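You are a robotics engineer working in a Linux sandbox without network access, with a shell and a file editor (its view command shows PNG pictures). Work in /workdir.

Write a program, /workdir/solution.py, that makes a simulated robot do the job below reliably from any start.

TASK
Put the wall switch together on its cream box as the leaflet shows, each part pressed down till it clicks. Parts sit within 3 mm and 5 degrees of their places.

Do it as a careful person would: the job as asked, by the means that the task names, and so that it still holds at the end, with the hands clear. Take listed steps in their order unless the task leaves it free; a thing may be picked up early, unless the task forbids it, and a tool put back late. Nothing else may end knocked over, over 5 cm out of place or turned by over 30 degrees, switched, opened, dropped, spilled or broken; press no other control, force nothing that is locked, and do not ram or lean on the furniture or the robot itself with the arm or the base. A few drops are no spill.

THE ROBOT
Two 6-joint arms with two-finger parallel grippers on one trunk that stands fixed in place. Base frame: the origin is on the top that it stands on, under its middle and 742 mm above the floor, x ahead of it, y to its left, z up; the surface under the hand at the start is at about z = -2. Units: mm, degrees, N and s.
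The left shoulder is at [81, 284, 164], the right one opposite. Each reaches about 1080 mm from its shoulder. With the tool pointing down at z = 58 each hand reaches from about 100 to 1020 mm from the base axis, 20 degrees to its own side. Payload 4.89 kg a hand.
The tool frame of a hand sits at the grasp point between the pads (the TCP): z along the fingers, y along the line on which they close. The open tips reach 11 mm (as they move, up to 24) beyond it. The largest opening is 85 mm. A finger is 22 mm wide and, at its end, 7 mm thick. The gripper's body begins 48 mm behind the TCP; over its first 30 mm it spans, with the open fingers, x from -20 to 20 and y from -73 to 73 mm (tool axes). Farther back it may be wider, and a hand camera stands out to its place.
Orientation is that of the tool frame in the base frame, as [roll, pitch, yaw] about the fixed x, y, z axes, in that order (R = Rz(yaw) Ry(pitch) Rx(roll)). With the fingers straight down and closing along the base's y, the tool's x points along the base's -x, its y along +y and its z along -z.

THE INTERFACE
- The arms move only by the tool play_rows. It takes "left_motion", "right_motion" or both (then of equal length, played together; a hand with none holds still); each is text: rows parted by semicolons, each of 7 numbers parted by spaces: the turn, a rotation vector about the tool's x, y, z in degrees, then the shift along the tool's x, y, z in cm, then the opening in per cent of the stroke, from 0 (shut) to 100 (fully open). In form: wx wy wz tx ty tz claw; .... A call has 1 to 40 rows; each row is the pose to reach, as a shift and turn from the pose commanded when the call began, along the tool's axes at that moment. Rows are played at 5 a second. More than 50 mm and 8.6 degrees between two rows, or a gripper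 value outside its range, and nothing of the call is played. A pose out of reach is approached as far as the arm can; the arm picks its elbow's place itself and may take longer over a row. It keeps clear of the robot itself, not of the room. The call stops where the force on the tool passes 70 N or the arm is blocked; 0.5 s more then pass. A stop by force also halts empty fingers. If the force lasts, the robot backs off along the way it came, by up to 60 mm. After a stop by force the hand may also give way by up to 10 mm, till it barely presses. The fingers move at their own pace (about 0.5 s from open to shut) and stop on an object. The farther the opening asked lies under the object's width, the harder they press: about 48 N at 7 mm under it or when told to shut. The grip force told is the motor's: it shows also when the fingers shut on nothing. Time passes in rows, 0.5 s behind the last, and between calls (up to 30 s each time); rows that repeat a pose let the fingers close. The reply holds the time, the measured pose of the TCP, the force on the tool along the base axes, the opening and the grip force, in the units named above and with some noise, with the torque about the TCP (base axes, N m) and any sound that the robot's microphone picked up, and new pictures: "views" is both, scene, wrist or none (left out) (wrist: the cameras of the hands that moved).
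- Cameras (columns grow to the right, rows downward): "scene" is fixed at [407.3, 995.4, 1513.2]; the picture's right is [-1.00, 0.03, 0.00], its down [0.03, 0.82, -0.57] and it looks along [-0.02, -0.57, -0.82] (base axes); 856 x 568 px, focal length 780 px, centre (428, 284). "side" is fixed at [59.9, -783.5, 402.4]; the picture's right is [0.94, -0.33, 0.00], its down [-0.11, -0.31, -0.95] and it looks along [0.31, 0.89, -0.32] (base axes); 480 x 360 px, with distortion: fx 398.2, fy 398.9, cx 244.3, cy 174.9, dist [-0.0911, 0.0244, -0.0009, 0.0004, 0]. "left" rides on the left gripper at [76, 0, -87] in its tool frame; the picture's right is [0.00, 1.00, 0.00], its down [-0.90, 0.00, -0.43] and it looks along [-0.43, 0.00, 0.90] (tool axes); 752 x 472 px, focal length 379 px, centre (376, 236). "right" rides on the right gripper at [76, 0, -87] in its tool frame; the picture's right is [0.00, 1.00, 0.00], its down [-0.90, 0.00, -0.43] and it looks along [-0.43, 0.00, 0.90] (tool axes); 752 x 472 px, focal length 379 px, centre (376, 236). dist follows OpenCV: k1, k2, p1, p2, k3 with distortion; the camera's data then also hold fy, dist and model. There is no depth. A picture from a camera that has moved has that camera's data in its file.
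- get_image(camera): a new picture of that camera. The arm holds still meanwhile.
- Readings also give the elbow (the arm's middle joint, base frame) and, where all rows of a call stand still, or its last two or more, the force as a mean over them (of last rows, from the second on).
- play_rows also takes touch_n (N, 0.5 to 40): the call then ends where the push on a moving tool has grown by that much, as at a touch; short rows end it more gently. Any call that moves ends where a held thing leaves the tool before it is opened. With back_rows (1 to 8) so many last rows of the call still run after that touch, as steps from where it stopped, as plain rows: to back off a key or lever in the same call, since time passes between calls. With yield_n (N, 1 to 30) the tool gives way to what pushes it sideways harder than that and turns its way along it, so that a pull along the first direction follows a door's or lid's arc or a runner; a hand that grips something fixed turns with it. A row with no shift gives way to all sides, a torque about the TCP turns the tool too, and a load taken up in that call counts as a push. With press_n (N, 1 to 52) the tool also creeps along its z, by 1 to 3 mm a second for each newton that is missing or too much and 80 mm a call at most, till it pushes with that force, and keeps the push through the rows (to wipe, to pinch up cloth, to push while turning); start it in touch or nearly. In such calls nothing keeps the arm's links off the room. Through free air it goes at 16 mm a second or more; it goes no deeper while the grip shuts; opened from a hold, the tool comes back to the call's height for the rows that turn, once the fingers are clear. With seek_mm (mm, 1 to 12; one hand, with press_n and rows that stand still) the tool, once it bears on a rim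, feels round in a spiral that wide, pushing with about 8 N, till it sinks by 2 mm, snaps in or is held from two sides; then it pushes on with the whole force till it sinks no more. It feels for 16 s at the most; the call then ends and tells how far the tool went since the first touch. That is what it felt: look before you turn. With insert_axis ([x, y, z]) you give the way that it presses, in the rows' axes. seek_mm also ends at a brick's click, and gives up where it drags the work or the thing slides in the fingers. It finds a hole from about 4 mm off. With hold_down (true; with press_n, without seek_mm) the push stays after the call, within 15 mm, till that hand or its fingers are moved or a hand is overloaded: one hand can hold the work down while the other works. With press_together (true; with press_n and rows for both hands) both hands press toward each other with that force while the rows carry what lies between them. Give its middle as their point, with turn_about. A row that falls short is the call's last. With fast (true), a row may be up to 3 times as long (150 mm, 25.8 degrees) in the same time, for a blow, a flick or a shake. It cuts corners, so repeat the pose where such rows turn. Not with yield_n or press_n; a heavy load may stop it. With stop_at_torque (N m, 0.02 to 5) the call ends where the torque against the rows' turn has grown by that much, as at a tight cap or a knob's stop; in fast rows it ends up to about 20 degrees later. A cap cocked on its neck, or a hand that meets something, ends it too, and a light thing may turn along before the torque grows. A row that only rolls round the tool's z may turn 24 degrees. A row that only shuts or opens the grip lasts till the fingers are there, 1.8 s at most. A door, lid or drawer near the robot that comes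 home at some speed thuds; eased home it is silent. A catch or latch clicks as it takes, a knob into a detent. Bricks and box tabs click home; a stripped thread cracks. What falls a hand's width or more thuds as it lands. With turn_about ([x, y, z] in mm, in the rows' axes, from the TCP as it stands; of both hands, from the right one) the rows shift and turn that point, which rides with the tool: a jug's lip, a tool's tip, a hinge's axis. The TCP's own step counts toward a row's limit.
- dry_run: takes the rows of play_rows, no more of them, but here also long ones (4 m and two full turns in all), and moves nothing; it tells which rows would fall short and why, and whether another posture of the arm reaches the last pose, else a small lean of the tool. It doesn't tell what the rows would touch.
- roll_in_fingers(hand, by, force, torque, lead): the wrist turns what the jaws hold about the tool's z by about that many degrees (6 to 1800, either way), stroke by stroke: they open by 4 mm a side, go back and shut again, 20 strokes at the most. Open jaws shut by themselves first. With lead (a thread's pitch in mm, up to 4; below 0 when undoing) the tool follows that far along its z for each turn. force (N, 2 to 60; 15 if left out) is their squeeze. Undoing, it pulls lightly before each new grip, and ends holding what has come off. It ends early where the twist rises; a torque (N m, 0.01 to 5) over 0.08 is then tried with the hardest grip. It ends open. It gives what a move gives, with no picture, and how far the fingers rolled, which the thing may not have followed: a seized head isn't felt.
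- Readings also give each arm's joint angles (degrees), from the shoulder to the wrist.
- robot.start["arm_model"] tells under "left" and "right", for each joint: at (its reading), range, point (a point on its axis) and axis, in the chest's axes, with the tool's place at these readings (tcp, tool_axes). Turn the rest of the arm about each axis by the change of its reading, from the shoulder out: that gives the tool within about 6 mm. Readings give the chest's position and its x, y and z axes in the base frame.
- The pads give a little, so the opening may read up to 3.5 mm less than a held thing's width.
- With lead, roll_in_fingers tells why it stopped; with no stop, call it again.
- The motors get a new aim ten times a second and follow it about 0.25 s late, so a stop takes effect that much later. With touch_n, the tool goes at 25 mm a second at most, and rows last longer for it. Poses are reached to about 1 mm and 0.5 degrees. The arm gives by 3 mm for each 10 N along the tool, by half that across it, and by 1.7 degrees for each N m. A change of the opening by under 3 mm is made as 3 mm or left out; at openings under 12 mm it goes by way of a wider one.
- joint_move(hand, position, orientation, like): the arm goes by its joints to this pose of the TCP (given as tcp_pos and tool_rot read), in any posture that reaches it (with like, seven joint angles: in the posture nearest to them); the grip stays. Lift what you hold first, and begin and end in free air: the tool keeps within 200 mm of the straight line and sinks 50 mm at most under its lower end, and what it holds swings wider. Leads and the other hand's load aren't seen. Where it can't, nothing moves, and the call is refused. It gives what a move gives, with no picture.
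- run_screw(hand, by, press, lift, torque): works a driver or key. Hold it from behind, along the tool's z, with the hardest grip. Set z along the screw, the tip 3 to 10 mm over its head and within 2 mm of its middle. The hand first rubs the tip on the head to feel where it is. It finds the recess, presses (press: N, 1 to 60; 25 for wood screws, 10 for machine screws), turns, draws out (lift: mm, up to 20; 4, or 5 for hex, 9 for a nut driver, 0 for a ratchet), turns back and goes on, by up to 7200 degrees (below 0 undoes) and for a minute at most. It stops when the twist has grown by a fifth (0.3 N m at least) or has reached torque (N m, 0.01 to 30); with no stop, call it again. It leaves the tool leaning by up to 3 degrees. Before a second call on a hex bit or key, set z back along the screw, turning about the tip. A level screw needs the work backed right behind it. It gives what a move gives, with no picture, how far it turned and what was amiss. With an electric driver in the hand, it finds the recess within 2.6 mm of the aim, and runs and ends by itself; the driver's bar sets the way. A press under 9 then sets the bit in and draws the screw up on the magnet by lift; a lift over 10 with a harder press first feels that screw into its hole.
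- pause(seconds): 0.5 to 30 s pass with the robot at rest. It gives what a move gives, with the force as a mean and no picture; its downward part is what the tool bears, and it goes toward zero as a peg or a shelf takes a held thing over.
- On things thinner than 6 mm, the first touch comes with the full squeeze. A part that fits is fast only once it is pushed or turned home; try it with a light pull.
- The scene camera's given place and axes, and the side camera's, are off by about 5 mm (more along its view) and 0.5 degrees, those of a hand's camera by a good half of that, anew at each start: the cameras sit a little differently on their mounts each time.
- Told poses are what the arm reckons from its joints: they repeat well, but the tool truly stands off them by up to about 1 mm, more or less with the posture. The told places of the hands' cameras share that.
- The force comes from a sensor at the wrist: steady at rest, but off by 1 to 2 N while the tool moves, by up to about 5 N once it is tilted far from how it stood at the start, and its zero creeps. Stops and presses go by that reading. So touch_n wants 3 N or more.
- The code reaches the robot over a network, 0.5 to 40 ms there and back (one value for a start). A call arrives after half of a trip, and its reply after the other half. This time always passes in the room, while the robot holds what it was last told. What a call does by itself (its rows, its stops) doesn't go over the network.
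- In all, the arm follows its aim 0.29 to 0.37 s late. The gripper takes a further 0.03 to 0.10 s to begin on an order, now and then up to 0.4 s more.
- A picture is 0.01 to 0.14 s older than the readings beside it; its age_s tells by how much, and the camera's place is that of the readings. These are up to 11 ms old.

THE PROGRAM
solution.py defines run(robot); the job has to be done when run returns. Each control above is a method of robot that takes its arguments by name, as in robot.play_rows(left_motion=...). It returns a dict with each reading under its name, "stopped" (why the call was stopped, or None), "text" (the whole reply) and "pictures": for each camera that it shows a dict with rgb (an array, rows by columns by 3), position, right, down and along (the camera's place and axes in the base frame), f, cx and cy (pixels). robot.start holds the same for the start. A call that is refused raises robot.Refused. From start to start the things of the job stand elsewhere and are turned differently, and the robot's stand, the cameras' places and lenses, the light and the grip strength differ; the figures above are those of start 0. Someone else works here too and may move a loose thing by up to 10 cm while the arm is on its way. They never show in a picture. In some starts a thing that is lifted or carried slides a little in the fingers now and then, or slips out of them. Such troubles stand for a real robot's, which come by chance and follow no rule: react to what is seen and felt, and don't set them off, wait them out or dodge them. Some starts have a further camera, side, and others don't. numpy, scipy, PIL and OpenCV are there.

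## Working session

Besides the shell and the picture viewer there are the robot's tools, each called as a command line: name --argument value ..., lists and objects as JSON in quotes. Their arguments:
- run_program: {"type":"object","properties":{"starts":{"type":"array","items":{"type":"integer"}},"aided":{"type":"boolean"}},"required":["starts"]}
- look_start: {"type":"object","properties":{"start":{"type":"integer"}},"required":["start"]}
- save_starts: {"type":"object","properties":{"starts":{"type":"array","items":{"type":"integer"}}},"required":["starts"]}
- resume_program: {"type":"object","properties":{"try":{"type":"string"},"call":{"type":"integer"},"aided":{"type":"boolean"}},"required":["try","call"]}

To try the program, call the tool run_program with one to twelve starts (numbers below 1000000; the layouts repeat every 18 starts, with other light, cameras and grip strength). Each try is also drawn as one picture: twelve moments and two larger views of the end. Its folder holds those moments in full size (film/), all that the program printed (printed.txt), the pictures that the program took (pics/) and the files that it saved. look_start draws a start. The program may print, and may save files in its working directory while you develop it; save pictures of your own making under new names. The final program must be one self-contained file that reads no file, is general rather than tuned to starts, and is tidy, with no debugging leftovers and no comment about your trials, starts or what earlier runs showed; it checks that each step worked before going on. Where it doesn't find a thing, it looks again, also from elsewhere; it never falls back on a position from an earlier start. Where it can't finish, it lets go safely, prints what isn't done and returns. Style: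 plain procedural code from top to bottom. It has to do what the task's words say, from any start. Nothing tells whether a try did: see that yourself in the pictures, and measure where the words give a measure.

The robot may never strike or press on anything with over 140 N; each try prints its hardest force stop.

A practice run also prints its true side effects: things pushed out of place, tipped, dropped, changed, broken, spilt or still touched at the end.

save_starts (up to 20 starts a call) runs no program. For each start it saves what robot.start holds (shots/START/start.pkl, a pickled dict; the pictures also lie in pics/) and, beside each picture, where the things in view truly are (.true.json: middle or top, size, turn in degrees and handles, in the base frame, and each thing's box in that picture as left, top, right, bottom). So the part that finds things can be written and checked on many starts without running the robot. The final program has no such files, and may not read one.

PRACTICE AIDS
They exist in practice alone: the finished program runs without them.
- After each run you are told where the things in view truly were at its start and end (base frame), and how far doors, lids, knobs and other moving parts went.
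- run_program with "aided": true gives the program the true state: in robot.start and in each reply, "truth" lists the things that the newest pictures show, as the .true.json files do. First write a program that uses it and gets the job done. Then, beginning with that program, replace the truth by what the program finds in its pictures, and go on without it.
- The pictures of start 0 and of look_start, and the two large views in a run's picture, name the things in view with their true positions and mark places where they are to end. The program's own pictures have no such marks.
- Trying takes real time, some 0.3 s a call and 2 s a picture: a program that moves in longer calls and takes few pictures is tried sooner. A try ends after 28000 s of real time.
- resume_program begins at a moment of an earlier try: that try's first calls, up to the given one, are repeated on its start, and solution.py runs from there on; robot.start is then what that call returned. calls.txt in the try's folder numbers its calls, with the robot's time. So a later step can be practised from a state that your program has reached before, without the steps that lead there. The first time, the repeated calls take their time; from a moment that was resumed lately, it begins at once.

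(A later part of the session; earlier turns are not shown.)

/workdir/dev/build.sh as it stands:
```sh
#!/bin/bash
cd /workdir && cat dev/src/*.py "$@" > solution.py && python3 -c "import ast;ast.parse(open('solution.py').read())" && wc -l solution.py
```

```bash
cd /workdir && cat dev/src/70_planning.py
```

```text
# ---------------------------------------------------------------- planning

# Where each part can be gripped: the axis that the fingers close along, and the piece between them.
# A part is put in by the first of its grips; the others serve to turn it or to fetch it out of a tight spot.
GRIPS = {"frame": [(0, block(25.4, 34, -7.5, 7.5))],
         "mechanism": [(1, block(22, 45, -4, 16)), (0, block(22, 45, -4, 16)), (2, block(19, 38, -16, 16))],
         "outlet": [(1, block(22, 45, -7.8, 19.5)), (0, block(22, 45, -7.8, 19.5)), (2, block(19, 38, -19.5, 19.5))],
         "rocker": [(1, block(22, 44.8, -0.5, 6.5)), (0, block(22, 44.8, -0.5, 6.5))],
         "cover": [(1, block(104, 74.6, -6, 6.5))] + [(1, block(56, 14.4, -1.5, 6.5, y=30 * s)) for s in SIDES]
         + [(0, block(23.4, 32, -1.5, 6.5, x=47.3 * s)) for s in SIDES]}
DEPTHS = {"frame": (9, 6), "mechanism": (8, 12, 16, 20), "outlet": (8, 12, 16, 20),
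          "rocker": (4, 5.5, 8, 10, 12), "cover": (5, 8)}
SKEWS = (0, -9, 9, -17, 17)
BERTH = 30.0  # the robot keeps its fingers about this far from the bases and shoulders of its arms


def make_solids(bodies, links=()):
    """Cuboids and round links, packed for measuring distances."""
    rows = [(apply(place, (low + high) / 2), place[:3, :3], (high - low) / 2, 0)
            for place, blocks in bodies for low, high in np.array(blocks, float)]
    rows += [((start + end) / 2, np.linalg.svd([end - start])[2].T, (norm(end - start) / 2, 0, 0), radius)
             for start, end, radius in links]
    return [np.array(column, float) for column in zip(*rows)]


def distances(solids, points):
    """The signed distance of each solid from each point."""
    centres, turns, halves, radii = solids
    beyond = np.abs((points - centres[:, None]) @ turns) - halves[:, None]
    return norm(np.maximum(beyond, 0), axis=2) + np.minimum(beyond.max(2), 0) - radii[:, None]


def touches(solids, points, margin):
    """Whether any of the points comes within margin of a solid."""
    middle = points.mean(0, keepdims=True)
    near = distances(solids, middle)[:, 0] < norm(points - middle, axis=1).max() + margin
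    return near.any() and distances([column[near] for column in solids], points).min() < margin


def surroundings(job, other_joints, hand, leaving_out=None):
    """All that one arm must keep clear of. Until the things are found, it keeps well above them."""
    bodies = STAND + [(np.eye(4), [block(600, 3000, 740, 1500, x=680)]
                       + [block(1500, 500, -50, 290, y=890 * s) for s in SIDES])]
    if job["box"] is None:
        bodies += [(np.eye(4), [block(3000, 3000, -50, 110), block(600, 3000, 0, 270, x=640)])]
    else:
        things = [("board", job["board"]), ("leaflet", job["leaflet"])] + built(job)
        things += [(part["kind"], part["place"]) for part in job["loose"] if part is not leaving_out]
        bodies += [(place, SHAPES[kind]["blocks"]) for kind, place in things]
        bodies += [(np.eye(4), [block(3000, 3000, -200, job["bench"])]),
                   (job["leaflet"], [block(420, 220, -170, 0, y=110)])]
    parked, links = arm_forward(OTHER[hand], other_joints)
    return make_solids(bodies + [(parked, [block(165, 150, -150, 25, x=24)])], links)


@functools.lru_cache(maxsize=None)
def hand_points(width):
    """Points on the hand in groups, each with the room it gets beyond that asked for the fingertips."""
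    blocks = hand_blocks(width)
    groups = [(blocks[0:8:2], 3.5, 0), (blocks[1:8:2], 3.5, 0), (blocks[8:-5], 10, 2), (blocks[-5:], 14, 5)]
    return [(np.vstack([block_skin(corners, spacing) for corners in group]), extra) for group, spacing, extra in groups]


def hand_clear(solids, tool, width, margin):
    return not any(touches(solids, apply(tool, points), margin + extra) for points, extra in hand_points(round(width)))


def posture(job, hand, tool):
    """The joint angles for a tool pose, or None if it is out of reach or like one that the hand failed to get to."""
    if any(remoteness(tool, refused) < 40 for refused in job["refused"][hand]):
        return None
    return arm_inverse(hand, tool)


def is_clear(job, solids, hand, tool, width, margin, load=None):
    """Whether the arm can stand at this pose, with the points of load in its hand, and touch nothing."""
    joints = posture(job, hand, tool)
    if joints is None or not hand_clear(solids, tool, width, margin):
        return False
    links = arm_forward(hand, joints)[1]
    own = make_solids([], links[:5])
    shoulders = make_solids([], links[:2] + arm_forward(OTHER[hand], PARKED)[1][:2])
    if any(touches(shoulders, apply(tool, points), BERTH) for points, _ in hand_points(round(width))[:3]):
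        return False
    if load is not None and any(touches(group, apply(tool, load), margin) for group in (solids, own)):
        return False
    return hand_clear(own, tool, width, 0) and not any(
        touches(solids, np.linspace(start, end, 12), radius + room)
        for (start, end, radius), room in zip(links[3:], (15, 30, 25, 20, 8)))


@functools.lru_cache(maxsize=None)
def grasps_of(kind):
    """Ways to hold a part: the tool's pose in the part's frame, the width, the area held, and if fit to put it in."""
    result = []
    for number, (axis, corners) in enumerate(GRIPS[kind]):
        low, high = np.array(corners, float)
        face = grid(*[[0] if k == axis else np.arange(0.25, high[k] - low[k], 0.5) - (high[k] - low[k]) / 2
                      for k in range(3)])
        closing, width = np.eye(3)[axis], high[axis] - low[axis]
        asides = (0, -10, 10, -22, 22, -36, 36) if kind == "cover" else (0, -4, 4, -9, 9, -15, 15)
        for angle, depth, aside in itertools.product(range(0, 360, 10), DEPTHS[kind], asides):
            ahead = pose(closing * angle)[:3, :3] @ ((1, 0, 0) if axis == 2 else -UP)
            across = np.cross(closing, ahead)
            tips = ahead * ((face @ ahead).min() - 0.25 + depth) + across * aside
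            area = 0.25 * np.sum(((face - tips) @ ahead < 0) & (np.abs((face - tips) @ across) < 10))
            if area >= (28 if kind == "rocker" else 60):
                tcp = (low + high) / 2 + tips - ahead * fingertip(width)
                tool = pose(np.column_stack([across, closing, ahead]), tcp)
                final = number == 0 and angle == 0 and depth <= 12 and abs(aside) <= asides[2]
                flaw = 4000 / area + abs(aside) * (3 if final else 0.5) + 25 * bool(number)
                for skew, turn in itertools.product(SKEWS if aside == 0 or kind == "rocker" else [0], (0, 180)):
                    askew = pose(at=fingertip(width) * UP) @ pose((skew, 0, 0)) @ yawed(turn, -fingertip(width) * UP)
                    result.append({"tool": tool @ askew, "width": width, "flaw": flaw + 4 * abs(skew),
                                   "final": final and not skew})
    return result


def lean_of(tool):
    return angle_between(tool[:3, 2], -UP)


def strain(joints, before):
    """How awkward a posture is, and how far from the one before."""
    return (max(0, abs(joints[2] - 90) - 55) + max(0, abs(joints[4] - 90) - 50) + max(0, abs(joints[5]) - 150)
            + np.abs(joints - before).max() / 12)


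def backed_off(tool, by):
    """A pose above a grasp, reached by sliding in the plane of the pads."""
    way = UP - tool[:3, 1] * tool[2, 1]
    return shifted(tool, by * way / norm(way))


def can_reach_in(job, solids, hand, tool, width, margin):
    """Whether open fingers can get from above to a grasp, or away from it."""
    return all(is_clear(job, solids, hand, backed_off(tool, by), width, margin) for by in (0, 55, 7, 16, 30))


def picks(job, part, place, gap, final, rest=None):
    """The ways to pick a part up at place, best first; with rest, those that also let it be laid down that way."""
    options = []
    for grasp in grasps_of(part["kind"]):
        tool = place @ grasp["tool"]
        leans = np.array([lean_of(tool), 0 if rest is None else lean_of(rest @ grasp["tool"])])
        if leans.max() < 64 and (grasp["final"] or not final):
            for hand in HANDS:
                joints = posture(job, hand, tool)
                if joints is not None:
                    cost = grasp["flaw"] + np.sum(leans ** 2) / 40 + strain(joints, joints_of(job["reading"], hand))
                    options.append((cost + 8 * (hand != job["hand"]), hand, grasp))
    others = {hand: surroundings(job, PARKED, hand, part) for hand in HANDS}
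    itself = make_solids([(place, SHAPES[part["kind"]]["blocks"])])
    for _, hand, grasp in sorted(options, key=lambda option: option[0]):
        tool, opening = place @ grasp["tool"], min(OPEN, grasp["width"] + 2 * gap)
        if (hand_clear(others[hand], tool, grasp["width"], gap / 3) and hand_clear(itself, tool, opening, 1.5)
                and can_reach_in(job, others[hand], hand, tool, opening, gap / 3)):
            yield {**grasp, "hand": hand, "opening": opening, "margin": gap / 3}


def ways_round(kind):
    """The turns at which a part is right in its seat."""
    return (0,) if kind == "outlet" else (0, 180)


def seat_for(job, part, hold, seat):
    """The pose of a part in its seat, whichever way round this hold can put it there; else None."""
    hand, solids = hold["hand"], surroundings(job, PARKED, hold["hand"], part)
    options = []
    for turn in ways_round(part["kind"]):
        place = job["box"] @ seat @ yawed(turn)
        tool = shifted(place @ hold["tool"], 2 * UP)
        if can_reach_in(job, solids, hand, tool, min(OPEN, hold["width"] + 8), 0):
            options.append((strain(posture(job, hand, tool), joints_of(job["reading"], hand)), turn))
    return seat @ yawed(min(options)[1]) if options else None


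def free_places(job, part, rest):
    """Poses on open, level ground where a part can be laid down in this attitude."""
    corners = apply(rest, SHAPES[part["kind"]]["corners"])
    spots = grid(np.arange(90, 440, 15), np.arange(-360, 361, 15), [job["bench"] + 4])
    off_board = (np.abs(apply(inv(job["board"]), spots)[:, :2]) - (345, 55)).max(1)
    size = np.abs(corners[:, :2]).max()
    solids = surroundings(job, PARKED, "left", part)
    walls = [column[solids[2][:, 0] < 340] for column in solids]
    room = distances(walls, spots + 8 * UP).min(0) - size
    cost = norm(spots - part["place"][:3, 3], axis=1) / 8 + np.maximum(0, 55 - room)
    cost[(room < 22) | ((off_board > -27) & (off_board < size + 10))] = np.inf
    spots[:, 2] = job["bench"] + 8 * (off_board < 0) - corners[:, 2].min()
    result = []
    while np.isfinite(cost.min()) and len(result) < 250:
        best = cost.argmin()
        result += [(cost[best], yawed(yaw, spots[best]) @ rest) for yaw in range(0, 360, 20)]
        cost[norm(spots - spots[best], axis=1) < 50] = np.inf
    return result


def lay_downs(job, part, hold, places):
    """Those of the places at which this hold can lay a part down and let go, best first."""
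    hand, solids = hold["hand"], surroundings(job, PARKED, hold["hand"], part)
    opening, margin = min(OPEN, hold["width"] + 12), hold["margin"]
    before = arm_inverse(hand, part["place"] @ hold["tool"])
    options = []
    for cost, place in places:
        joints = posture(job, hand, place @ hold["tool"])
        if joints is not None:
            options.append((cost + 2 * strain(joints, joints if before is None else before), place))
    for _, place in sorted(options, key=lambda option: option[0])[:60]:
        tool = place @ hold["tool"]
        if hand_clear(solids, tool, hold["width"], margin) and can_reach_in(job, solids, hand, tool, opening, margin):
            yield place


def plan(job, part, place, seat, moves=3, gaps=(6, 3)):
    """How to pick a part up at place, and where to take it: its seat, or else a place from which that gets easier.

    The hold that is returned has that pose under "seat" or, if the part has to be laid down first, under "via".
    """
    for gap in gaps:
        for hold in picks(job, part, place, gap, True):
            way_round = seat_for(job, part, hold, seat)
            if way_round is not None:
                return {**hold, "seat": way_round}
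    rolls = [roll for roll in (0, 1, -1, 2) if abs(roll) < moves and (0, 90 * abs(roll), 0) in RESTS[part["kind"]]]
    for roll, gap in itertools.product(rolls, gaps):
        rest = pose((0, 90 * roll, 0))
        places = free_places(job, part, rest)
        for hold in itertools.islice(picks(job, part, place, gap, False, rest), 25):
            for via in itertools.islice(lay_downs(job, part, hold, places), 4):
                if plan(job, part, via, seat, abs(roll), gaps[:1]):
                    return {**hold, "via": via}
                places = [(cost, other) for cost, other in places if remoteness(other, via) > 60]
    return None
```

```bash
cd /workdir && cat dev/src/80_moving.py dev/src/90_task.py
```

```text
# ---------------------------------------------------------------- moving and feeling

HOVER = 55.0
GIVE = 0.36  # mm that the arm yields for each newton that it presses with


def here(job):
    return tool_pose(job["reading"], job["hand"])


def read(job, name):
    return job["reading"][job["hand"] + "_" + name]


def note(job, reply):
    """Keeps a reply's readings and counts the clicks heard."""
    job["reading"] = {**job["reading"], **reply}
    job["clicks"] += any(sound in str(reply.get("heard")) for sound in ("snap", "click"))


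def motion(job, start, poses):
    """The rows that take the working hand from start through these poses."""
    claw = np.clip(100 * job["width"] / OPEN, 0, 100)
    rows = [(*turn_of(step), *step[:3, 3] / 10, claw) for step in inv(start) @ poses]
    return {job["hand"] + "_motion": "; ".join(" ".join("%.4f" % value for value in row) for row in rows)}


def play(job, poses, rehearse=False, **options):
    """Takes the working hand through poses. Tells why it didn't get through them, or None if it did."""
    rows, stopped = [here(job)], None
    for place in poses:
        rows += line(rows[-1], place, 46, 8.3)
    while len(rows) > 1 and not stopped:
        count = 1
        while count < min(40, len(rows) - 1) and apart(rows[0], rows[count])[1] < 150:
            count += 1
        order, rows = motion(job, rows[0], rows[1:count + 1]), rows[count:]
        if rehearse and "would fall short: row" in job["robot"].dry_run(**order)["text"]:
            return "out of reach"
        note(job, job["robot"].play_rows(**order, **options))
        stopped = job["reading"]["stopped"]
    return stopped


def set_width(job, width):
    job["width"] = min(width, OPEN)
    play(job, [here(job)] * 4)


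def rule_out(job, goal, reason):
    """Gives up on a pose of the working hand, and keeps further plans away from it."""
    job["refused"][job["hand"]].append(goal)
    raise RuntimeError("the %s hand %s %s" % (job["hand"], reason, goal[:3, 3].round()))


def feel_to(job, goal, step=5.0):
    """Moves straight to a pose, the slower the shorter the step. Tells whether a touch ended the move."""
    touched = bool(play(job, line(here(job), goal, step, step) + [goal], touch_n=5))
    if not touched and apart(here(job), goal)[0] > 4:
        rule_out(job, goal, "can't reach")
    return touched


def check_hold(job):
    """Makes sure that the part in the hand, if there is one, is still between the fingers."""
    hold = job["held"]
    if hold and abs(read(job, "gripper_width") - hold["width"]) > 4:
        job["held"] = None
        hold["part"]["place"] = here(job) @ inv(hold["tool"])
        hold["part"]["place"][2, 3] = job["bench"] + 15
        raise RuntimeError("the %s is not in the fingers" % hold["part"]["kind"])


def room_for(job):
    """What the working arm has to keep clear of as things stand, and the points of the part that it carries."""
    hand, hold = job["hand"], job["held"]
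    solids = surroundings(job, joints_of(job["reading"], OTHER[hand]), hand, hold and hold["part"])
    return solids, apply(inv(hold["tool"]), SHAPES[hold["part"]["kind"]]["skin"]) if hold else None


def detours(start, goal):
    """Lists of poses to go by on the way from start to goal, the short ways first."""
    yield []
    for rise in (0, 35, 80, 140, 220):
        top = max(start[2, 3], goal[2, 3]) + rise
        yield [shifted(start, rise * UP), shifted(goal, rise * UP)]
        yield [shifted(end, (top - end[2, 3]) * UP) for end in (start, goal)]
    random = np.random.default_rng(0)
    for middle in scattered(pose(at=(250, 0, 300)) @ DOWN, (20, 20, 120, 130, 400, 130), 200):
        first, last = (shifted(end, random.uniform((-50, -50, 10), (50, 50, 130))) for end in (start, goal))
        yield [first, middle, last]


def clear_ways(job, goal):
    """Ways for the working hand to a pose on which it stays well away from everything."""
    hand, start, (solids, load) = job["hand"], here(job), room_for(job)
    for detour in detours(start, goal):
        corners = [joints_of(job["reading"], hand)] + [arm_inverse(hand, place) for place in detour + [goal]]
        if any(corner is None for corner in corners):
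            continue
        way = [place for a, b in zip(corners, corners[1:]) if np.abs(a - b).max() > 0.3 for place in swing(hand, a, b)]
        leeways = [min(remoteness(place, end) for end in (start, goal)) for place in way]
        if all(leeway < 15 or is_clear(job, solids, hand, place, job["width"], min(14, leeway / 4), load)
               for place, leeway in zip(way, leeways)):
            yield way + [goal]


def travel(job, goal):
    """Takes the working hand through free air to a pose, and makes sure that it got there."""
    for attempt in range(5):
        for way in list(itertools.islice(clear_ways(job, goal), 1 + attempt ** 2))[-1:]:
            play(job, way, rehearse=True)
        check_hold(job)
        if max(apart(here(job), goal)) < 4:
            return
    rule_out(job, goal, "finds no way to")


def use(job, hand):
    """Makes a hand the working one, with the other one parked."""
    job["width"] = OPEN
    if hand != job["hand"]:
        travel(job, arm_forward(job["hand"], PARKED)[0])
        job["hand"] = hand


def press(job, unloaded, most, clicks, floor=-np.inf):
    """Pushes down ever harder, till a new click, that force or that height, and eases off. Tells how low it came."""
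    for _ in range(18):
        lacking = most - (read(job, "ft_force")[2] - unloaded)
        if job["clicks"] > clicks or lacking < 2 or here(job)[2, 3] < floor:
            break
        play(job, [shifted(here(job), -np.clip(lacking * GIVE, 1.5, 3) * UP)] * 2)
    lowest, force = here(job)[2, 3], read(job, "ft_force")[2] - unloaded
    if force > 3:
        play(job, [shifted(here(job), GIVE * force * UP)] * 2)
    return lowest


def let_go(job, gap):
    """Opens the fingers by so much either side and draws the hand up and away."""
    hold, job["held"] = job["held"], None
    hold["part"]["place"] = here(job) @ inv(hold["tool"])
    set_width(job, read(job, "gripper_width") + 2 * gap)
    play(job, line(here(job), backed_off(here(job), HOVER), 12))


# ---------------------------------------------------------------- looking about

CAMERA, GAZE = np.array([76.0, 0, -87]), np.array([-0.43, 0, 0.903])
SURVEY = [(300, 400, 350), (220, 290, 350), (300, 180, 350), (220, 60, 350)]


def snap(job):
    note(job, job["robot"].get_image(camera=job["hand"]))
    return job["reading"]


def glance(job):
    return make_view(job, job["hand"], snap(job))


def viewpoint(job, target, distance, earlier):
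    """A pose from which the working hand's camera sees a point well, from another side than in the earlier views."""
    hand, solids, options = job["hand"], room_for(job)[0], []
    for yaw, pitch, roll in itertools.product(range(0, 360, 15), (-14, 0, 12, 25, 42), (0, -22, 22)):
        turn = yawed(yaw) @ pose((roll, pitch, 0)) @ DOWN
        tool, gaze = shifted(turn, target - apply(turn, CAMERA + distance * GAZE)), apply(turn, GAZE)
        joints = posture(job, hand, tool)
        if joints is not None and all(angle_between(gaze, view["place"][:3, 2]) > 28 for view in earlier):
            slant = max(0, angle_between(gaze, -UP) - 30)
            options.append((strain(joints, joints_of(job["reading"], hand)) + lean_of(tool) / 10 + slant / 3, tool))
    options.sort(key=lambda option: option[0])
    sight = np.linspace(CAMERA, CAMERA + (distance - 65) * GAZE, 14)
    for load, (_, tool) in itertools.product((sight, None), options):
        if is_clear(job, solids, hand, tool, OPEN, 16, load):
            return tool
    return None


def look_at(job, target, distance=185):
    """Views of a point from two sides, taken by the working hand or, if that can't get there, by the other one."""
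    views = []
    for hand in (job["hand"], OTHER[job["hand"]]):
        use(job, hand)
        for _ in range(5):
            tool = viewpoint(job, target, distance, views) if len(views) < 2 else None
            if tool is None:
                break
            with contextlib.suppress(RuntimeError):
                travel(job, tool)
                views.append(glance(job))
        if views:
            break
    return views


def survey(job):
    """Views of the whole bench from high up, from new places each time. The first ones calibrate the cameras."""
    views, level = [], pose((0, 25, 0)) @ DOWN
    aside = np.random.default_rng(job["surveys"]).uniform(-1, 1, 3) * (50, 60, 30) * bool(job["surveys"])
    job["surveys"] += 1
    for hand in (job["hand"], OTHER[job["hand"]]):
        use(job, hand)
        job["width"], readings = OPEN, []
        for eye in (SURVEY + aside) * (1, HANDS[hand], 1):
            tool = shifted(level, eye - apply(level, CAMERA))
            if is_clear(job, room_for(job)[0], hand, tool, OPEN, 5):
                travel(job, tool)
                readings.append(snap(job))
        if hand not in job["mount"]:
            pictures = [reading["pictures"][hand] for reading in readings]
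            job["mount"][hand] = find_mount(pictures, tool_pose(readings[-1], hand))[0]
            job["colours"][hand] = learn_colours(pictures)
        views += [make_view(job, hand, reading) for reading in readings]
    return views


def measure_box(job, views):
    """Measures where the box stands: about as before, or farther off if it doesn't show there."""
    shape = assembly(job)
    for spread, count in (((0, 0, 1.5, 3, 3, 2), 500), ((0, 0, 12, 20, 20, 5), 12000)):
        starts = np.concatenate([[job["box"]], scattered(job["box"], spread, count)])
        place, score = search(shape, views, starts, (0, 0, 0.3, 1, 1, 1), 3, 10)
        if score > 0.33:
            job["box"] = place
            break


def find_fixtures(job, views):
    """Finds the board, the box and the leaflet in a survey, and measures the first two from close by."""
    board, board_score = find_board(views)
    job["bench"] = board[2, 3] - 8
    box, box_score = search(SHAPES["box"], views, [board @ pose(at=(0, 0, 36))], (0, 0, 0.5, 1, 1, 1), 2, 1)
    leaflet, leaflet_score = find_leaflet(job, without(views, clouds_of([("box", box)])))
    if min(board_score, box_score, leaflet_score) < 0.35:
        raise RuntimeError("the board, its box and the leaflet don't all show")
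    job.update(board=board, box=box, leaflet=leaflet)
    close = look_at(job, box[:3, 3])
    job["box"] = search(SHAPES["box"], close, scattered(box, (0, 0, 1, 4, 4, 5), 600), (0, 0, 0.3, 1, 1, 1), 3, 10)[0]
    close = without(close, clouds_of(built(job)))
    starts = scattered(board, (0, 0, 0, 3, 3, 5), 300)
    job["board"] = search(SHAPES["board"], close, starts, (0, 0, 0.1, 1, 1, 1), 3, 5)[0]
    job["bench"] = job["board"][2, 3] - 8


def missing(job):
    """The kinds of the parts that are neither in the box nor known to lie anywhere, the large ones first."""
    kinds = [kind for kind, _ in STEPS[len(job["done"]):]]
    for part in job["loose"]:
        kinds.remove(part["kind"])
    return sorted(kinds, key=list(RESTS).index)


def forget(job, part):
    job["loose"] = [other for other in job["loose"] if other is not part]


def review(job, views, wanted=None):
    """Brings the list of loose parts up to date with what these views show."""
    for part in sorted(job["loose"], key=lambda part: part is wanted):
        kind, shape, own = part["kind"], SHAPES[part["kind"]], off_box(job, singled_out(job, views, part))
        if part is wanted:
            part["place"], score = locate(job, kind, singled_out(job, views, part), part["place"])
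        elif any(share_seen(view, apply(part["place"], shape["skin"])) > 0.9 for view in own):
            starts = scattered(part["place"], 2 * small_steps(kind), 400)
            place, score = search(shape, own, starts, small_steps(kind), 3, 5)
            part["place"] = right_way_round(kind, own, place)
        else:
            continue
        if score < SURE[kind] - job["lenience"]:
            forget(job, part)
    for kind in missing(job):
        place, score = locate(job, kind, singled_out(job, views))
        if score > SURE[kind] - job["lenience"]:
            job["loose"].append({"kind": kind, "place": place, "setbacks": 0})


# ---------------------------------------------------------------- the job

# The leaflet's steps: each part with the place of its middle, from the middle of the box's top.
STEPS = [("frame", (0, 0, -5)), ("mechanism", (-24, 0, -5)), ("mechanism", (24, 0, -5)), ("outlet", (0, 0, -1.5)),
         ("rocker", (-24, 0, 12)), ("rocker", (24, 0, 12)), ("cover", (0, 0, 7))]
# Parts that are open in the middle are pressed elsewhere: at these offsets along the box, with these openings.
PRESS_SPOTS = {"frame": [(12, 0), (-12, 0)], "cover": [(0, 47)]}


def get_ready(job):
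    """Brings both hands, high up, to their own sides of the bench."""
    for job["hand"] in HANDS:
        play(job, [shifted(here(job), max(0, 330 - here(job)[2, 3]) * UP)])
    for job["hand"] in HANDS:
        travel(job, pose(at=(270, 330 * HANDS[job["hand"]], 340)) @ DOWN)
    use(job, "left")


def find_part(job, kind, seat):
    """A loose part of this kind, measured from close by with the hand that is to take it."""
    for attempt in range(8):
        job["lenience"] = 0.025 * attempt
        parts = [part for part in job["loose"] if part["kind"] == kind]
        if not parts:
            views = survey(job)
            if job["box"] is None:
                find_fixtures(job, views)
            review(job, views)
            if kind in missing(job):
                review(job, look_at(job, job["box"][:3, 3]))
            continue
        part = min(parts, key=lambda part: (beside_box(job, part["place"][:3, 3]) > 15, part["setbacks"] // 2,
                                            part["place"][2, 2] < 0.8))
        hold, last_seen = plan(job, part, part["place"], seat), part["place"][:3, 3]
        use(job, hold["hand"] if hold else job["hand"])
        review(job, look_at(job, last_seen), part)
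        if any(part is other for other in job["loose"]) and norm(part["place"][:3, 3] - last_seen) < 30:
            return part
        if kind in missing(job):
            review(job, look_at(job, last_seen, 300))
    raise LookupError("no %s is to be seen" % kind)


def pick_up(job, part, hold):
    """Takes a part in the planned way, after a last look that it still lies there."""
    use(job, hold["hand"])
    kind, tool, job["width"] = part["kind"], part["place"] @ hold["tool"], hold["opening"]
    travel(job, backed_off(tool, HOVER))
    views = singled_out(job, [glance(job)], part)
    place, score = search(SHAPES[kind], views, [part["place"]], small_steps(kind) / 4, 3, 1)
    if score < 0.5 * SURE[kind] or apart(place, part["place"])[0] > 4:
        raise RuntimeError("the %s is no longer where it was" % kind)
    feel_to(job, tool)
    if apart(here(job), tool)[0] > 3:
        rule_out(job, tool, "met something on its way to")
    set_width(job, hold["width"] - 9)
    job["held"] = {**hold, "part": part}
    check_hold(job)
    play(job, line(here(job), backed_off(tool, HOVER), 10))
    check_hold(job)


def lay_down(job, place):
    """Sets the part in the hand down at a place, by touch."""
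    tool = place @ job["held"]["tool"]
    travel(job, backed_off(tool, HOVER))
    unloaded = read(job, "ft_force")[2]
    if not feel_to(job, shifted(tool, 7 * UP)):
        feel_to(job, shifted(tool, -8 * UP), 1.5)
    check_hold(job)
    press(job, unloaded, 4, job["clicks"])
    let_go(job, 6)


def measure_hold(job, view):
    """Measures how the part sits between the fingers: about as before, unless it clearly has slid."""
    hold, steps = job["held"], np.array([0, 1, 0, 0.8, 0.6, 0.8])
    shape, before = {**SHAPES[hold["part"]["kind"]], "colour": None}, inv(hold["tool"])
    views = [{**view, "place": inv(here(job)) @ view["place"]}]
    found = [search(shape, views, scattered(before, 2.5 * steps, 1000), steps, 2, 15)]
    for tip in (-11, 0, 11):
        slid = shifted(before, 4 * UP) @ pose((0, tip, 0))
        found.append(search(shape, views, scattered(slid, (0, 6, 0, 8, 1.5, 8), 2500), steps, 3, 20))
    merits = [score * (130 - apart(place, before)[0] - apart(place, before)[1] ** 2 / 8) for place, score in found]
    hold["tool"] = inv(found[np.argmax(merits)][0])


def line_up(job, seat):
    """Brings the part in the hand exactly above its seat, going by pictures that show both."""
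    hold, shape, views = job["held"], assembly(job), []
    kind = hold["part"]["kind"]
    free = shape["corners"][:, 2].max() - apply(seat, SHAPES[kind]["corners"])[:, 2].min()
    travel(job, shifted(job["box"] @ seat @ hold["tool"], HOVER * UP))
    for height in (free + 8, free + 2):
        view = glance(job)
        measure_hold(job, view)
        place = here(job) @ inv(hold["tool"])
        if kind == "outlet" and apart(right_way_round(kind, [view], place), place)[1] > 90:
            raise RuntimeError("the outlet is the wrong way round")
        views += without([view], clouds_of([(kind, place)]), 2)
        measure_box(job, views)
        feel_to(job, shifted(job["box"] @ seat @ hold["tool"], height * UP))
        check_hold(job)


def press_home(job, part, seat, clicks):
    """Presses a part that lies in its seat with the fingertips. Tells whether it clicked, and if so ticks it off."""
    kind, top = part["kind"], SHAPES[part["kind"]]["corners"][:, 2].max()
    for offset, width in PRESS_SPOTS.get(kind, [(0, 0)]) * 2:
        if job["clicks"] > clicks:
            break
        job["width"], solids = width, room_for(job)[0]
        tools = [job["box"] @ seat @ yawed(turn, (offset, 0, top + fingertip(width))) @ DOWN for turn in (0, 180)]
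        tools = [tool for tool in tools if can_reach_in(job, solids, job["hand"], shifted(tool, 8 * UP), width, 0)]
        if tools:
            tool = min(tools, key=lambda tool: apart(tool, here(job))[1])
            travel(job, shifted(tool, 25 * UP))
            unloaded = read(job, "ft_force")[2]
            feel_to(job, shifted(tool, -3 * UP), 2)
            press(job, unloaded, 56, clicks, tool[2, 3] - 6)
            if width:
                set_width(job, width + 14)  # else the fingers cling to the modules between them
            play(job, line(here(job), shifted(tool, HOVER * UP), 15))
    if job["clicks"] > clicks:
        job["done"].append((kind, seat))
        forget(job, part)
    return job["clicks"] > clicks


def set_in(job, seat):
    """Lowers the lined-up part, and feels for the opening if it lands on the rim. Tells whether it sank into place."""
    tool, unloaded, clicks = job["box"] @ seat @ job["held"]["tool"], read(job, "ft_force")[2], job["clicks"]
    feel_to(job, shifted(tool, -2 * UP), 1.5)
    for seek in (0, 2.5, 4):
        if seek:
            play(job, [here(job)] * 3, press_n=10, seek_mm=seek, insert_axis=(-here(job)[2, :3]).tolist())
        check_hold(job)
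        if press(job, unloaded, 10, clicks) < tool[2, 3] + 4 or job["clicks"] > clicks:
            press(job, unloaded, 26, clicks, tool[2, 3] - 5)
            return True
    feel_to(job, shifted(here(job), 30 * UP))
    return False


def put_in(job):
    """Sets the part in the hand into its seat and presses it down till it clicks."""
    part, clicks = job["held"]["part"], job["clicks"]
    kind, seat = part["kind"], job["held"]["seat"]
    for _ in range(2):
        line_up(job, seat)
        if set_in(job, seat):
            break
    else:
        raise RuntimeError("the %s doesn't go into its place" % kind)
    let_go(job, 4)
    if not press_home(job, part, seat, clicks):
        raise RuntimeError("the %s didn't click" % kind)


def lies_in(job, part, seat):
    """Whether a loose part has come to rest in its seat."""
    return any(max(apart(part["place"], job["box"] @ seat @ yawed(turn))) < 5 for turn in ways_round(part["kind"]))


def get_clear(job):
    """Takes the hand up into free air and lays down what it holds: where there is room, or else right below."""
    with contextlib.suppress(RuntimeError):
        feel_to(job, backed_off(here(job), np.clip(150 - here(job)[2, 3], 1, HOVER)))
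    hold = job["held"]
    if hold:
        places = free_places(job, hold["part"], pose(hold.get("via", pose())[:3, :3])) + [(200, hold["part"]["place"])]
        for place in itertools.islice(lay_downs(job, hold["part"], hold, places), 8):
            if job["held"]:
                with contextlib.suppress(RuntimeError):
                    lay_down(job, place)
    if job["held"]:
        with contextlib.suppress(RuntimeError):
            feel_to(job, shifted(here(job), (job["bench"] - here(job)[2, 3]) * UP))
        let_go(job, 6)


def install(job, kind, seat):
    """Gets a part of this kind into its seat, turning it upright first if need be. Starts anew after a setback."""
    clicks = job["clicks"]
    for attempt in range(15):
        part = None
        if attempt % 5 == 0:
            job["refused"] = {hand: [] for hand in HANDS}
        try:
            part = find_part(job, kind, seat)
            if lies_in(job, part, seat) and press_home(job, part, seat, clicks):
                return
            hold = plan(job, part, part["place"], seat)
            if hold is None:
                raise RuntimeError("there is no way to take hold of the %s" % kind)
            pick_up(job, part, hold)
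            if "seat" in hold:
                put_in(job)
                return
            lay_down(job, hold["via"])
        except (RuntimeError, job["robot"].Refused) as setback:
            print("Trying again:", setback)
            if part:
                part["setbacks"] += 1
            get_clear(job)
            if part and part["setbacks"] == 4:
                forget(job, part)
    raise RuntimeError("too many setbacks with the " + kind)


def run(robot):
    job = {"robot": robot, "reading": robot.start, "hand": "left", "width": OPEN, "held": None, "clicks": 0,
           "refused": {hand: [] for hand in HANDS}, "mount": {}, "colours": {}, "surveys": 0, "lenience": 0,
           "box": None, "loose": [], "done": []}
    try:
        get_ready(job)
        for kind, middle in STEPS:
            install(job, kind, pose(at=middle))
            print("The %s clicked into place." % kind)
    except (RuntimeError, LookupError, robot.Refused) as trouble:
        print("Giving up: %s. Not put in: %s." % (trouble, ", ".join(kind for kind, _ in STEPS[len(job["done"]):])))
    get_clear(job)
```

```bash
cd /workdir && cat dev/debug.py dev/inject.py dev/cap.py dev/replay.py dev/t_63.py dev/sub.py dev/off.py
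```

```text
# ======== dev-only logging
import pickle as _pk, time as _tm, copy as _cp, traceback as _tb
np.set_printoptions(precision=1, suppress=True, linewidth=220)
_D = {"snaps": [], "n": 0, "job": None, "log": open("log.txt", "w"), "where": []}
_NAME={'cover':'cover plate','frame':'support frame','outlet':'slim outlet insert','mechanism':'switch mechanism','rocker':'rocker key','box':'surface box'}
def yaw_of(place): return np.degrees(np.arctan2(place[1, 0], place[0, 0]))
def _log(*a): print(*a, file=_D["log"], flush=True)
def _fmt(T): return "%s y%.1f t%.1f" % (T[:3, 3], yaw_of(T), angle_between(T[:3, 2], UP))
_note = note
def note(job, reply):
    _note(job, reply); _D["job"] = job; _D["n"] += 1
    if not reply.get("pictures"):
        _log("    %6.1f %s" % (reply["clock"], "/".join(_D["where"][-2:])), job["hand"][0], read(job, "tcp_pos"), read(job, "tool_rot"), read(job, "ft_force"), read(job, "gripper_width"), read(job, "grasp_force"), reply.get("heard", ""), (reply["stopped"] or "")[-60:])
_snap = snap
def snap(job):
    r = _snap(job)
    state = _cp.deepcopy({k: v for k, v in job.items() if k not in ("robot", "reading")})
    _D["snaps"].append(dict(where=list(_D["where"]), job=state, reading={k: v for k, v in r.items() if k != "pictures"}))
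    _log("    PIC", len(_D["snaps"]) - 1)
    return r
def _wrap(name, after=None):
    f = globals()[name]
    def g(*a, **k):
        _D["where"].append(name); t = _tm.process_time()
        try: r = f(*a, **k)
        except Exception as e:
            if name in ("pick_up", "put_in", "lay_down", "find_part", "get_clear"): _log("FAIL", name, repr(e))
            raise
        finally: _D["where"].pop()
        if after: _log(name, after(r, *a, **k), "(%.1fs)" % (_tm.process_time() - t))
        return r
    globals()[name] = g
def _err(kind, T):
    L = [o for s in _D["snaps"][-1:] for o in s["reading"].get("truth", []) if o["name"] == _NAME.get(kind)]
    if not L: return ""
    o = min(L, key=lambda o: norm(T[:3, 3] - o["centre"]))
    return " err %s tilt %s" % (T[:3, 3] - o["centre"], o["tilt"])
def _kind(shape): return next((k for k, s in SHAPES.items() if s["blocks"] is shape["blocks"]), "other")
for _n in "travel feel_to press set_width let_go look_at survey find_part pick_up lay_down line_up press_home set_in put_in get_clear review".split(): _wrap(_n)
_wrap("search", lambda r, shape, *a, **k: "%s %s %.2f %s%s" % (_D["where"][-1:], _kind(shape), r[1], _fmt(r[0]), _err(_kind(shape), r[0]) if "measure_hold" not in _D["where"] else ""))
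_mh = measure_hold
def measure_hold(job, *a):
    b = inv(job["held"]["tool"]); _D["where"].append("measure_hold")
    try: r = _mh(job, *a)
    finally: _D["where"].pop()
    n = inv(job["held"]["tool"])
    _log("HOLD", job["held"]["part"]["kind"], "shift", n[:3, 3] - b[:3, 3], "turn", turn_of(n @ inv(b)))
    return r
_plan = plan
def plan(job, part, place, seat, *a):
    t = _tm.process_time(); h = _plan(job, part, place, seat, *a)
    if not a: _log("PLAN", part["kind"], _fmt(place), h and (h["hand"], float(h["width"]), round(h["opening"]), round(lean_of(place @ h["tool"])), round(h["flaw"]), str(h["tool"][:3, 3]), _fmt(h["via"]) if "via" in h else "final"), "(%.1fs)" % (_tm.process_time() - t))
    return h
_press = press
def press(job, unloaded, most, *c):
    z = _press(job, unloaded, most, *c)
    if "put_in" in _D["where"]:
        kind, at = STEPS[len(job["done"])]; seat = job["box"] @ pose(at=at)
        goal = (seat @ job["held"]["tool"])[2, 3] if job["held"] else seat[2, 3] + SHAPES[kind]["corners"][:, 2].max() + fingertip(0)
        _log("PRESS", kind, "held" if job["held"] else "shut", most, "proud %.1f" % (z - goal), "clicks", job["clicks"])
    return z
_let_go = let_go
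def let_go(job, *a):
    if 0:
        _D["where"].append("seated"); snap(job); _D["where"].pop()
    return _let_go(job, *a)
_EXTRA = True
_run = run
def run(robot):
    t = _tm.time()
    try: _run(robot)
    except Exception: _log(_tb.format_exc()); print(_tb.format_exc()[-600:])
    job = _D["job"]
    try:
        if _EXTRA and job["box"] is not None and not job["held"]: _D["where"].append("end"); look_at(job, job["box"][:3, 3])
    except Exception: pass
    try:
        T = {}
        for s in _D["snaps"][-2:]:
            for o in s["reading"].get("truth", []): T[o["name"], tuple(np.round(np.array(o["centre"]) / 5))] = o
        B = next(o for o in T.values() if o["name"] == "surface box"); M = inv(yawed(B["yaw"], B["centre"])); good = 0
        for kind, at in STEPS:
            L = [o for o in T.values() if o["name"] == _NAME[kind] and norm(apply(M, o["centre"]) - at - 18 * UP) < 2.2]
            period = 360 if kind == "outlet" else 180
            good += any(abs((o["yaw"] - B["yaw"] + period / 2) % period - period / 2) < 3 for o in L)
        print("VERDICT %d/7 in place, clicks %d" % (good, job["clicks"]))
    except Exception as e: print("no verdict", repr(e))
    _pk.dump(_D["snaps"], open("snaps.pkl", "wb"))
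    print("clock %.0f real %.0f cpu %.0f calls %d pics %d" % (job["reading"]["clock"], _tm.time() - t, _tm.process_time(), _D["n"], len(_D["snaps"])))

# ======== dev-only: lets each part fall near the box
_R = {}
_line_up = line_up
def line_up(job, seat):
    R = _R.setdefault("r", np.random.default_rng(int(abs(job["robot"].start["left_tcp_pos"][0]) * 10 + job["bench"] * 1000 + 50000)))
    n = _R[len(job["done"])] = _R.get(len(job["done"]), 0) + 1
    if n <= 1:
        goal = shifted(job["box"] @ seat @ job["held"]["tool"], HOVER * UP)
        way = next(clear_ways(job, goal)); rows = [here(job)]
        for p in way: rows += line(rows[-1], p, 46, 8.3)
        k = max(1, len(rows) - 8)
        if k > 1: play(job, rows[1:k])
        C = here(job); rows = rows[k:] + [goal] * 2; m = max(1, len(rows) - 2 - R.integers(0, 4)); key = job["hand"] + "_motion"
        a = motion(job, C, np.array(rows[:m]))[key]; w = job["width"]; job["width"] = w + 18; b = motion(job, C, np.array(rows[m:]))[key]
        note(job, job["robot"].play_rows(**{key: a + "; " + b})); _log("DROP", job["held"]["part"]["kind"], len(rows) - m)
        set_width(job, w); check_hold(job)
    return _line_up(job, seat)

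_gc = get_clear
def get_clear(job):
    _gc(job); _D["fails"] = _D.get("fails", 0) + 1
    if _D["fails"] == 2: raise LookupError("capped")
exec(open('/workdir/dev/off.py').read())
np.set_printoptions(precision=1)
def rebuild(run):
    P=sorted([p for p in glob.glob('runs/%s/pics/*.png'%run) if not p.split('/')[-1].startswith('000_')],key=lambda p:int(p.split('/')[-1].split('_')[0]))
    def pic(k):
        d=load(P[k]); d['hand']='left' if 'left' in P[k] else 'right'; return d
    D=[pic(k) for k in range(10)]; job={'mount':{},'colours':{},'done':[],'loose':[],'lenience':0,'refused':{h:[] for h in HANDS}}
    for h in HANDS:
        L=[d for d in D[:8] if d['hand']==h]; job['mount'][h]=find_mount(L,tool_pose(fake_reading(L[-1]),h))[0]; job['colours'][h]=learn_colours(L)
    view=lambda k:(lambda d:make_view(job,d['hand'],fake_reading(d)))(pic(k))
    globals()['look_at']=lambda *a:[view(8),view(9)]
    V=[view(k) for k in range(8)]; find_fixtures(job,V); review(job,V)
    return job,view
exec(open('/workdir/dev/replay.py').read())
job,view=rebuild('021_start63'); job['done']=[(k,pose(at=a)) for k,a in STEPS[:2]]; job['loose']=[p for p in job['loose'] if p['kind'] not in('frame','mechanism')]
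_h=hunt; ims=[]
def hunt(kind,views,*a):
    p,sc=_h(kind,views,*a); print('   hunt %.2f'%sc,p[:3,3],apply(inv(job['box']),p[:3,3]),turn_of(inv(job['box'])@p)); ims.extend(overlay(v,SHAPES[kind],p,260,half=80) for v in views[:2]); return p,sc
for ks in ((27,28),(39,40),(41,42)):
    p,sc=locate(job,'mechanism',singled_out(job,[view(k) for k in ks])); print(ks,'%.2f'%sc)
save('dev/m1.png',tile(ims,4))
def sub(p,*pairs):
    p='/workdir/dev/'+('' if p=='debug.py' else 'src/')+p; s=open(p).read()
    for a,b in pairs:
        if isinstance(a,tuple): i=s.index(a[0]); a=s[i:s.index(a[1],i) if a[1] else None]
        assert s.count(a)==1,(p,a,s.count(a)); s=s.replace(a,b)
    open(p,'w').write(s)
import sys,os,time,pickle,glob; sys.path.insert(0,'/workdir/dev')
from io_ import *
import surv
for f in sorted(glob.glob('/workdir/dev/src/*.py')): exec(compile(open(f).read(),f,'exec'))
np.set_printoptions(precision=2,suppress=True,linewidth=200)
def overlay(view,shape,place,out=300,g=.8,half=None,text=''):
    seen=inv(view['place'])@place; P=shape['edges'][:,0]; ok=~ray_hits(P,inv(seen)[:3,3]-P,shape['blocks'],-.6); U=pixels(view,apply(seen,P))
    u=(U.min(0)+U.max(0))/2
    if half is None: half=(U.max(0)-U.min(0)).max()/2*1.2+6
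    s=out/(2*half); M=np.array([[s,0,out/2-s*u[0]],[0,s,out/2-s*u[1]]])
    img=view['image'].copy(); img[view['free']==0]*=(.8,.8,1.2)
    im=(255*(np.clip(cv2.warpAffine(img,M,(out,out),flags=cv2.INTER_CUBIC),0,255)/255.)**g).astype(np.uint8)
    for q in U[ok]: cv2.circle(im,tuple(np.round((M[:,:2]@q+M[:,2])*16).astype(int)),10,(255,0,0),-1,cv2.LINE_AA,4)
    cv2.putText(im,text,(3,14),0,.5,(0,0,0),3); cv2.putText(im,text,(3,14),0,.5,(255,255,0),1)
    return im
def fake_reading(d,w=85.2):
    h=d['hand']; T=surv.camT(d)@inv(surv.MOUNT[h]); q=arm_inverse(h,T)
    return {'pictures':{h:d},h+'_tool_rot':Rotation.from_matrix(T[:3,:3]).as_euler('xyz',degrees=True),h+'_tcp_pos':T[:3,3],h+'_gripper_width':w,h+'_joint angles':np.insert(q,2,0),OTHER[h]+'_joint angles':np.insert([25,-38,88,50,90,25],2,0)}
NAME={'cover':'cover plate','frame':'support frame','outlet':'slim outlet insert','mechanism':'switch mechanism','rocker':'rocker key','box':'surface box','board':'wall switch board','leaflet':'wall switch leaflet'}
def bestview(V,p):
    def sc(v):
        Q=apply(inv(v['place']),p[:3,3]); u=pixels(v,Q); return -norm(Q)+1000*float(sample(cv2.erode(v['free'],np.ones((15,15))),u[None,None])[0,0])
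    return max(V,key=sc)
def snaps(run):
    d=glob.glob(f'/workdir/runs/{run}')[0]; S=pickle.load(open(d+'/snaps.pkl','rb'))
    P=sorted([p for p in glob.glob(d+'/pics/*.png') if not p.split('/')[-1].startswith('000_')],key=lambda p:int(p.split('/')[-1].split('_')[0]))
    assert len(P)==len(S),(len(P),len(S))
    for k,(s,p) in enumerate(zip(S,P)): s['path']=p; s['n']=k; s['run']=run
    return S
def restore(s):
    job=dict(s['job']); h=job['hand']; job['reading']={**s['reading'],'pictures':{h:load(s['path'])}}
    return job,(make_view(job,h,job['reading']) if h in job['mount'] else None)
def yaw_of(place): return np.degrees(np.arctan2(place[1, 0], place[0, 0]))
```

```bash
cd /workdir && dev/build.sh && ls runs/021_start54 runs/021_start54/pics | head -120 && cat runs/021_start54/printed.txt && wc -l runs/021_start54/calls.txt && tail -n 150 runs/021_start54/calls.txt | cut -c1-150
```

```text
1478 solution.py
runs/021_start54:
calls.txt
film
film.png
pics
printed.txt
solution.py

runs/021_start54/pics:
000_left.json
000_left.png
000_right.json
000_right.png
000_scene.json
000_scene.png
000_side.json
000_side.png
012_left.json
012_left.png
016_left.json
016_left.png
022_right.json
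022_right.png
025_right.json
025_right.png
029_right.json
029_right.png
032_right.json
032_right.png
036_right.json
036_right.png
039_right.json
039_right.png
043_right.json
043_right.png
051_right.json
051_right.png
053_right.json
053_right.png
072_right.json
072_right.png
075_right.json
075_right.png
079_right.json
079_right.png
111_right.json
111_right.png
114_right.json
114_right.png
118_right.json
118_right.png
121_right.json
121_right.png
125_right.json
125_right.png
132_right.json
132_right.png
134_right.json
134_right.png
156_right.json
156_right.png
159_right.json
159_right.png
163_right.json
163_right.png
179_right.json
179_right.png
182_right.json
182_right.png
185_right.json
185_right.png
192_right.json
192_right.png
194_right.json
194_right.png
222_right.json
222_right.png
225_right.json
225_right.png
228_right.json
228_right.png
244_right.json
244_right.png
247_right.json
247_right.png
250_right.json
250_right.png
265_right.json
265_right.png
268_right.json
268_right.png
272_right.json
272_right.png
287_right.json
287_right.png
290_right.json
290_right.png
293_right.json
293_right.png
308_right.json
308_right.png
311_right.json
311_right.png
315_right.json
315_right.png
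321_right.json
321_right.png
323_right.json
323_right.png
339_right.json
339_right.png
342_right.json
342_right.png
346_right.json
346_right.png
352_right.json
352_right.png
354_right.json
354_right.png
371_right.json
The frame clicked into place.
The mechanism clicked into place.
The mechanism clicked into place.
The outlet clicked into place.
The rocker clicked into place.
The rocker clicked into place.
Trying again: the cover is not in the fingers
The cover clicked into place.
414 runs/021_start54/calls.txt
265 431.2 s play_rows
266 432.2 s play_rows
267 433.9 s play_rows
268 435.5 s play_rows
269 435.6 s dry_run
270 437.1 s play_rows
271 437.1 s get_image
272 437.2 s dry_run
273 439.2 s play_rows
274 439.2 s get_image
275 446.4 s dry_run
276 448.2 s play_rows
277 448.2 s get_image
278 452.7 s play_rows
279 454.4 s play_rows
280 456.2 s play_rows
281 457.6 s dry_run
282 464.6 s play_rows
283 464.6 s get_image
284 468.6 s play_rows
285 468.6 s get_image
286 472.0 s play_rows
287 477.4 s play_rows
288 478.4 s play_rows
289 479.4 s play_rows
290 480.5 s play_rows
291 481.5 s play_rows
292 482.6 s play_rows
293 483.6 s play_rows
294 484.6 s play_rows
295 485.7 s play_rows
296 487.3 s play_rows
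297 488.9 s play_rows
298 489.7 s dry_run
299 491.3 s play_rows
300 491.3 s get_image
301 491.4 s dry_run
302 493.1 s play_rows
303 493.1 s get_image
304 499.4 s dry_run
305 502.5 s play_rows
306 502.5 s get_image
307 506.9 s play_rows
308 508.6 s play_rows
309 510.4 s play_rows
310 511.7 s dry_run
311 513.5 s play_rows
312 513.6 s get_image
313 517.8 s play_rows
314 517.8 s get_image
315 521.2 s play_rows
316 523.5 s play_rows
317 524.5 s play_rows
318 525.6 s play_rows
319 526.6 s play_rows
320 527.7 s play_rows
321 528.7 s play_rows
322 529.7 s play_rows
323 530.8 s play_rows
324 531.8 s play_rows
325 532.9 s play_rows
326 534.9 s play_rows
327 536.5 s play_rows
328 536.7 s dry_run
329 538.8 s play_rows
330 538.8 s get_image
331 538.9 s dry_run
332 541.7 s play_rows
333 541.7 s get_image
334 546.5 s dry_run
335 549.1 s play_rows
336 549.1 s get_image
337 553.5 s play_rows
338 555.2 s play_rows
339 557.0 s play_rows
340 558.2 s dry_run
341 559.9 s play_rows
342 559.9 s get_image
343 564.0 s play_rows
344 564.0 s get_image
345 567.4 s play_rows
346 570.1 s play_rows
347 571.2 s play_rows
348 572.2 s play_rows
349 573.2 s play_rows
350 574.3 s play_rows
351 575.9 s play_rows
352 577.5 s play_rows
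353 577.8 s dry_run
354 581.6 s play_rows
355 581.7 s dry_run
356 586.4 s play_rows
357 586.4 s get_image
358 586.5 s dry_run
359 588.1 s play_rows
360 588.1 s get_image
361 591.3 s dry_run
362 594.5 s play_rows
363 594.5 s get_image
364 598.9 s play_rows
365 600.6 s play_rows
366 602.4 s play_rows
367 603.7 s dry_run
368 605.2 s play_rows
369 607.7 s play_rows
370 607.8 s dry_run
371 609.0 s play_rows
372 609.0 s get_image
373 609.1 s dry_run
374 610.7 s play_rows
375 610.8 s get_image
376 614.3 s dry_run
377 616.3 s play_rows
378 616.4 s get_image
379 616.4 s dry_run
380 618.1 s play_rows
381 618.1 s get_image
382 621.7 s dry_run
383 624.5 s play_rows
384 624.6 s get_image
385 629.1 s play_rows
386 630.9 s play_rows
387 632.8 s play_rows
388 634.1 s dry_run
389 637.7 s play_rows
390 637.7 s get_image
391 642.1 s play_rows
392 642.1 s get_image
393 645.8 s play_rows
394 649.4 s play_rows
395 650.4 s play_rows
396 651.5 s play_rows
397 652.5 s play_rows
398 653.5 s play_rows
399 654.6 s play_rows
400 655.6 s play_rows
401 656.6 s play_rows
402 658.3 s play_rows
403 659.9 s play_rows
404 659.9 s dry_run
405 661.0 s play_rows
406 664.5 s play_rows
407 665.5 s play_rows
408 666.6 s play_rows
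409 667.6 s play_rows
410 669.2 s play_rows
411 670.3 s play_rows
412 671.9 s play_rows
413 673.4 s play_rows
414 675.2 s play_rows
```

```bash
cd /workdir && ls runs/021_start54/film; python3 - <<'E'
from PIL import Image
im=Image.open('runs/021_start54/film.png'); print(im.size)
E
```

```text
00_0s.png
01_31s.png
02_68s.png
03_100s.png
04_128s.png
05_166s.png
06_208s.png
07_264s.png
08_333s.png
09_446s.png
10_555s.png
11_675s.png
(1280, 1000)
```

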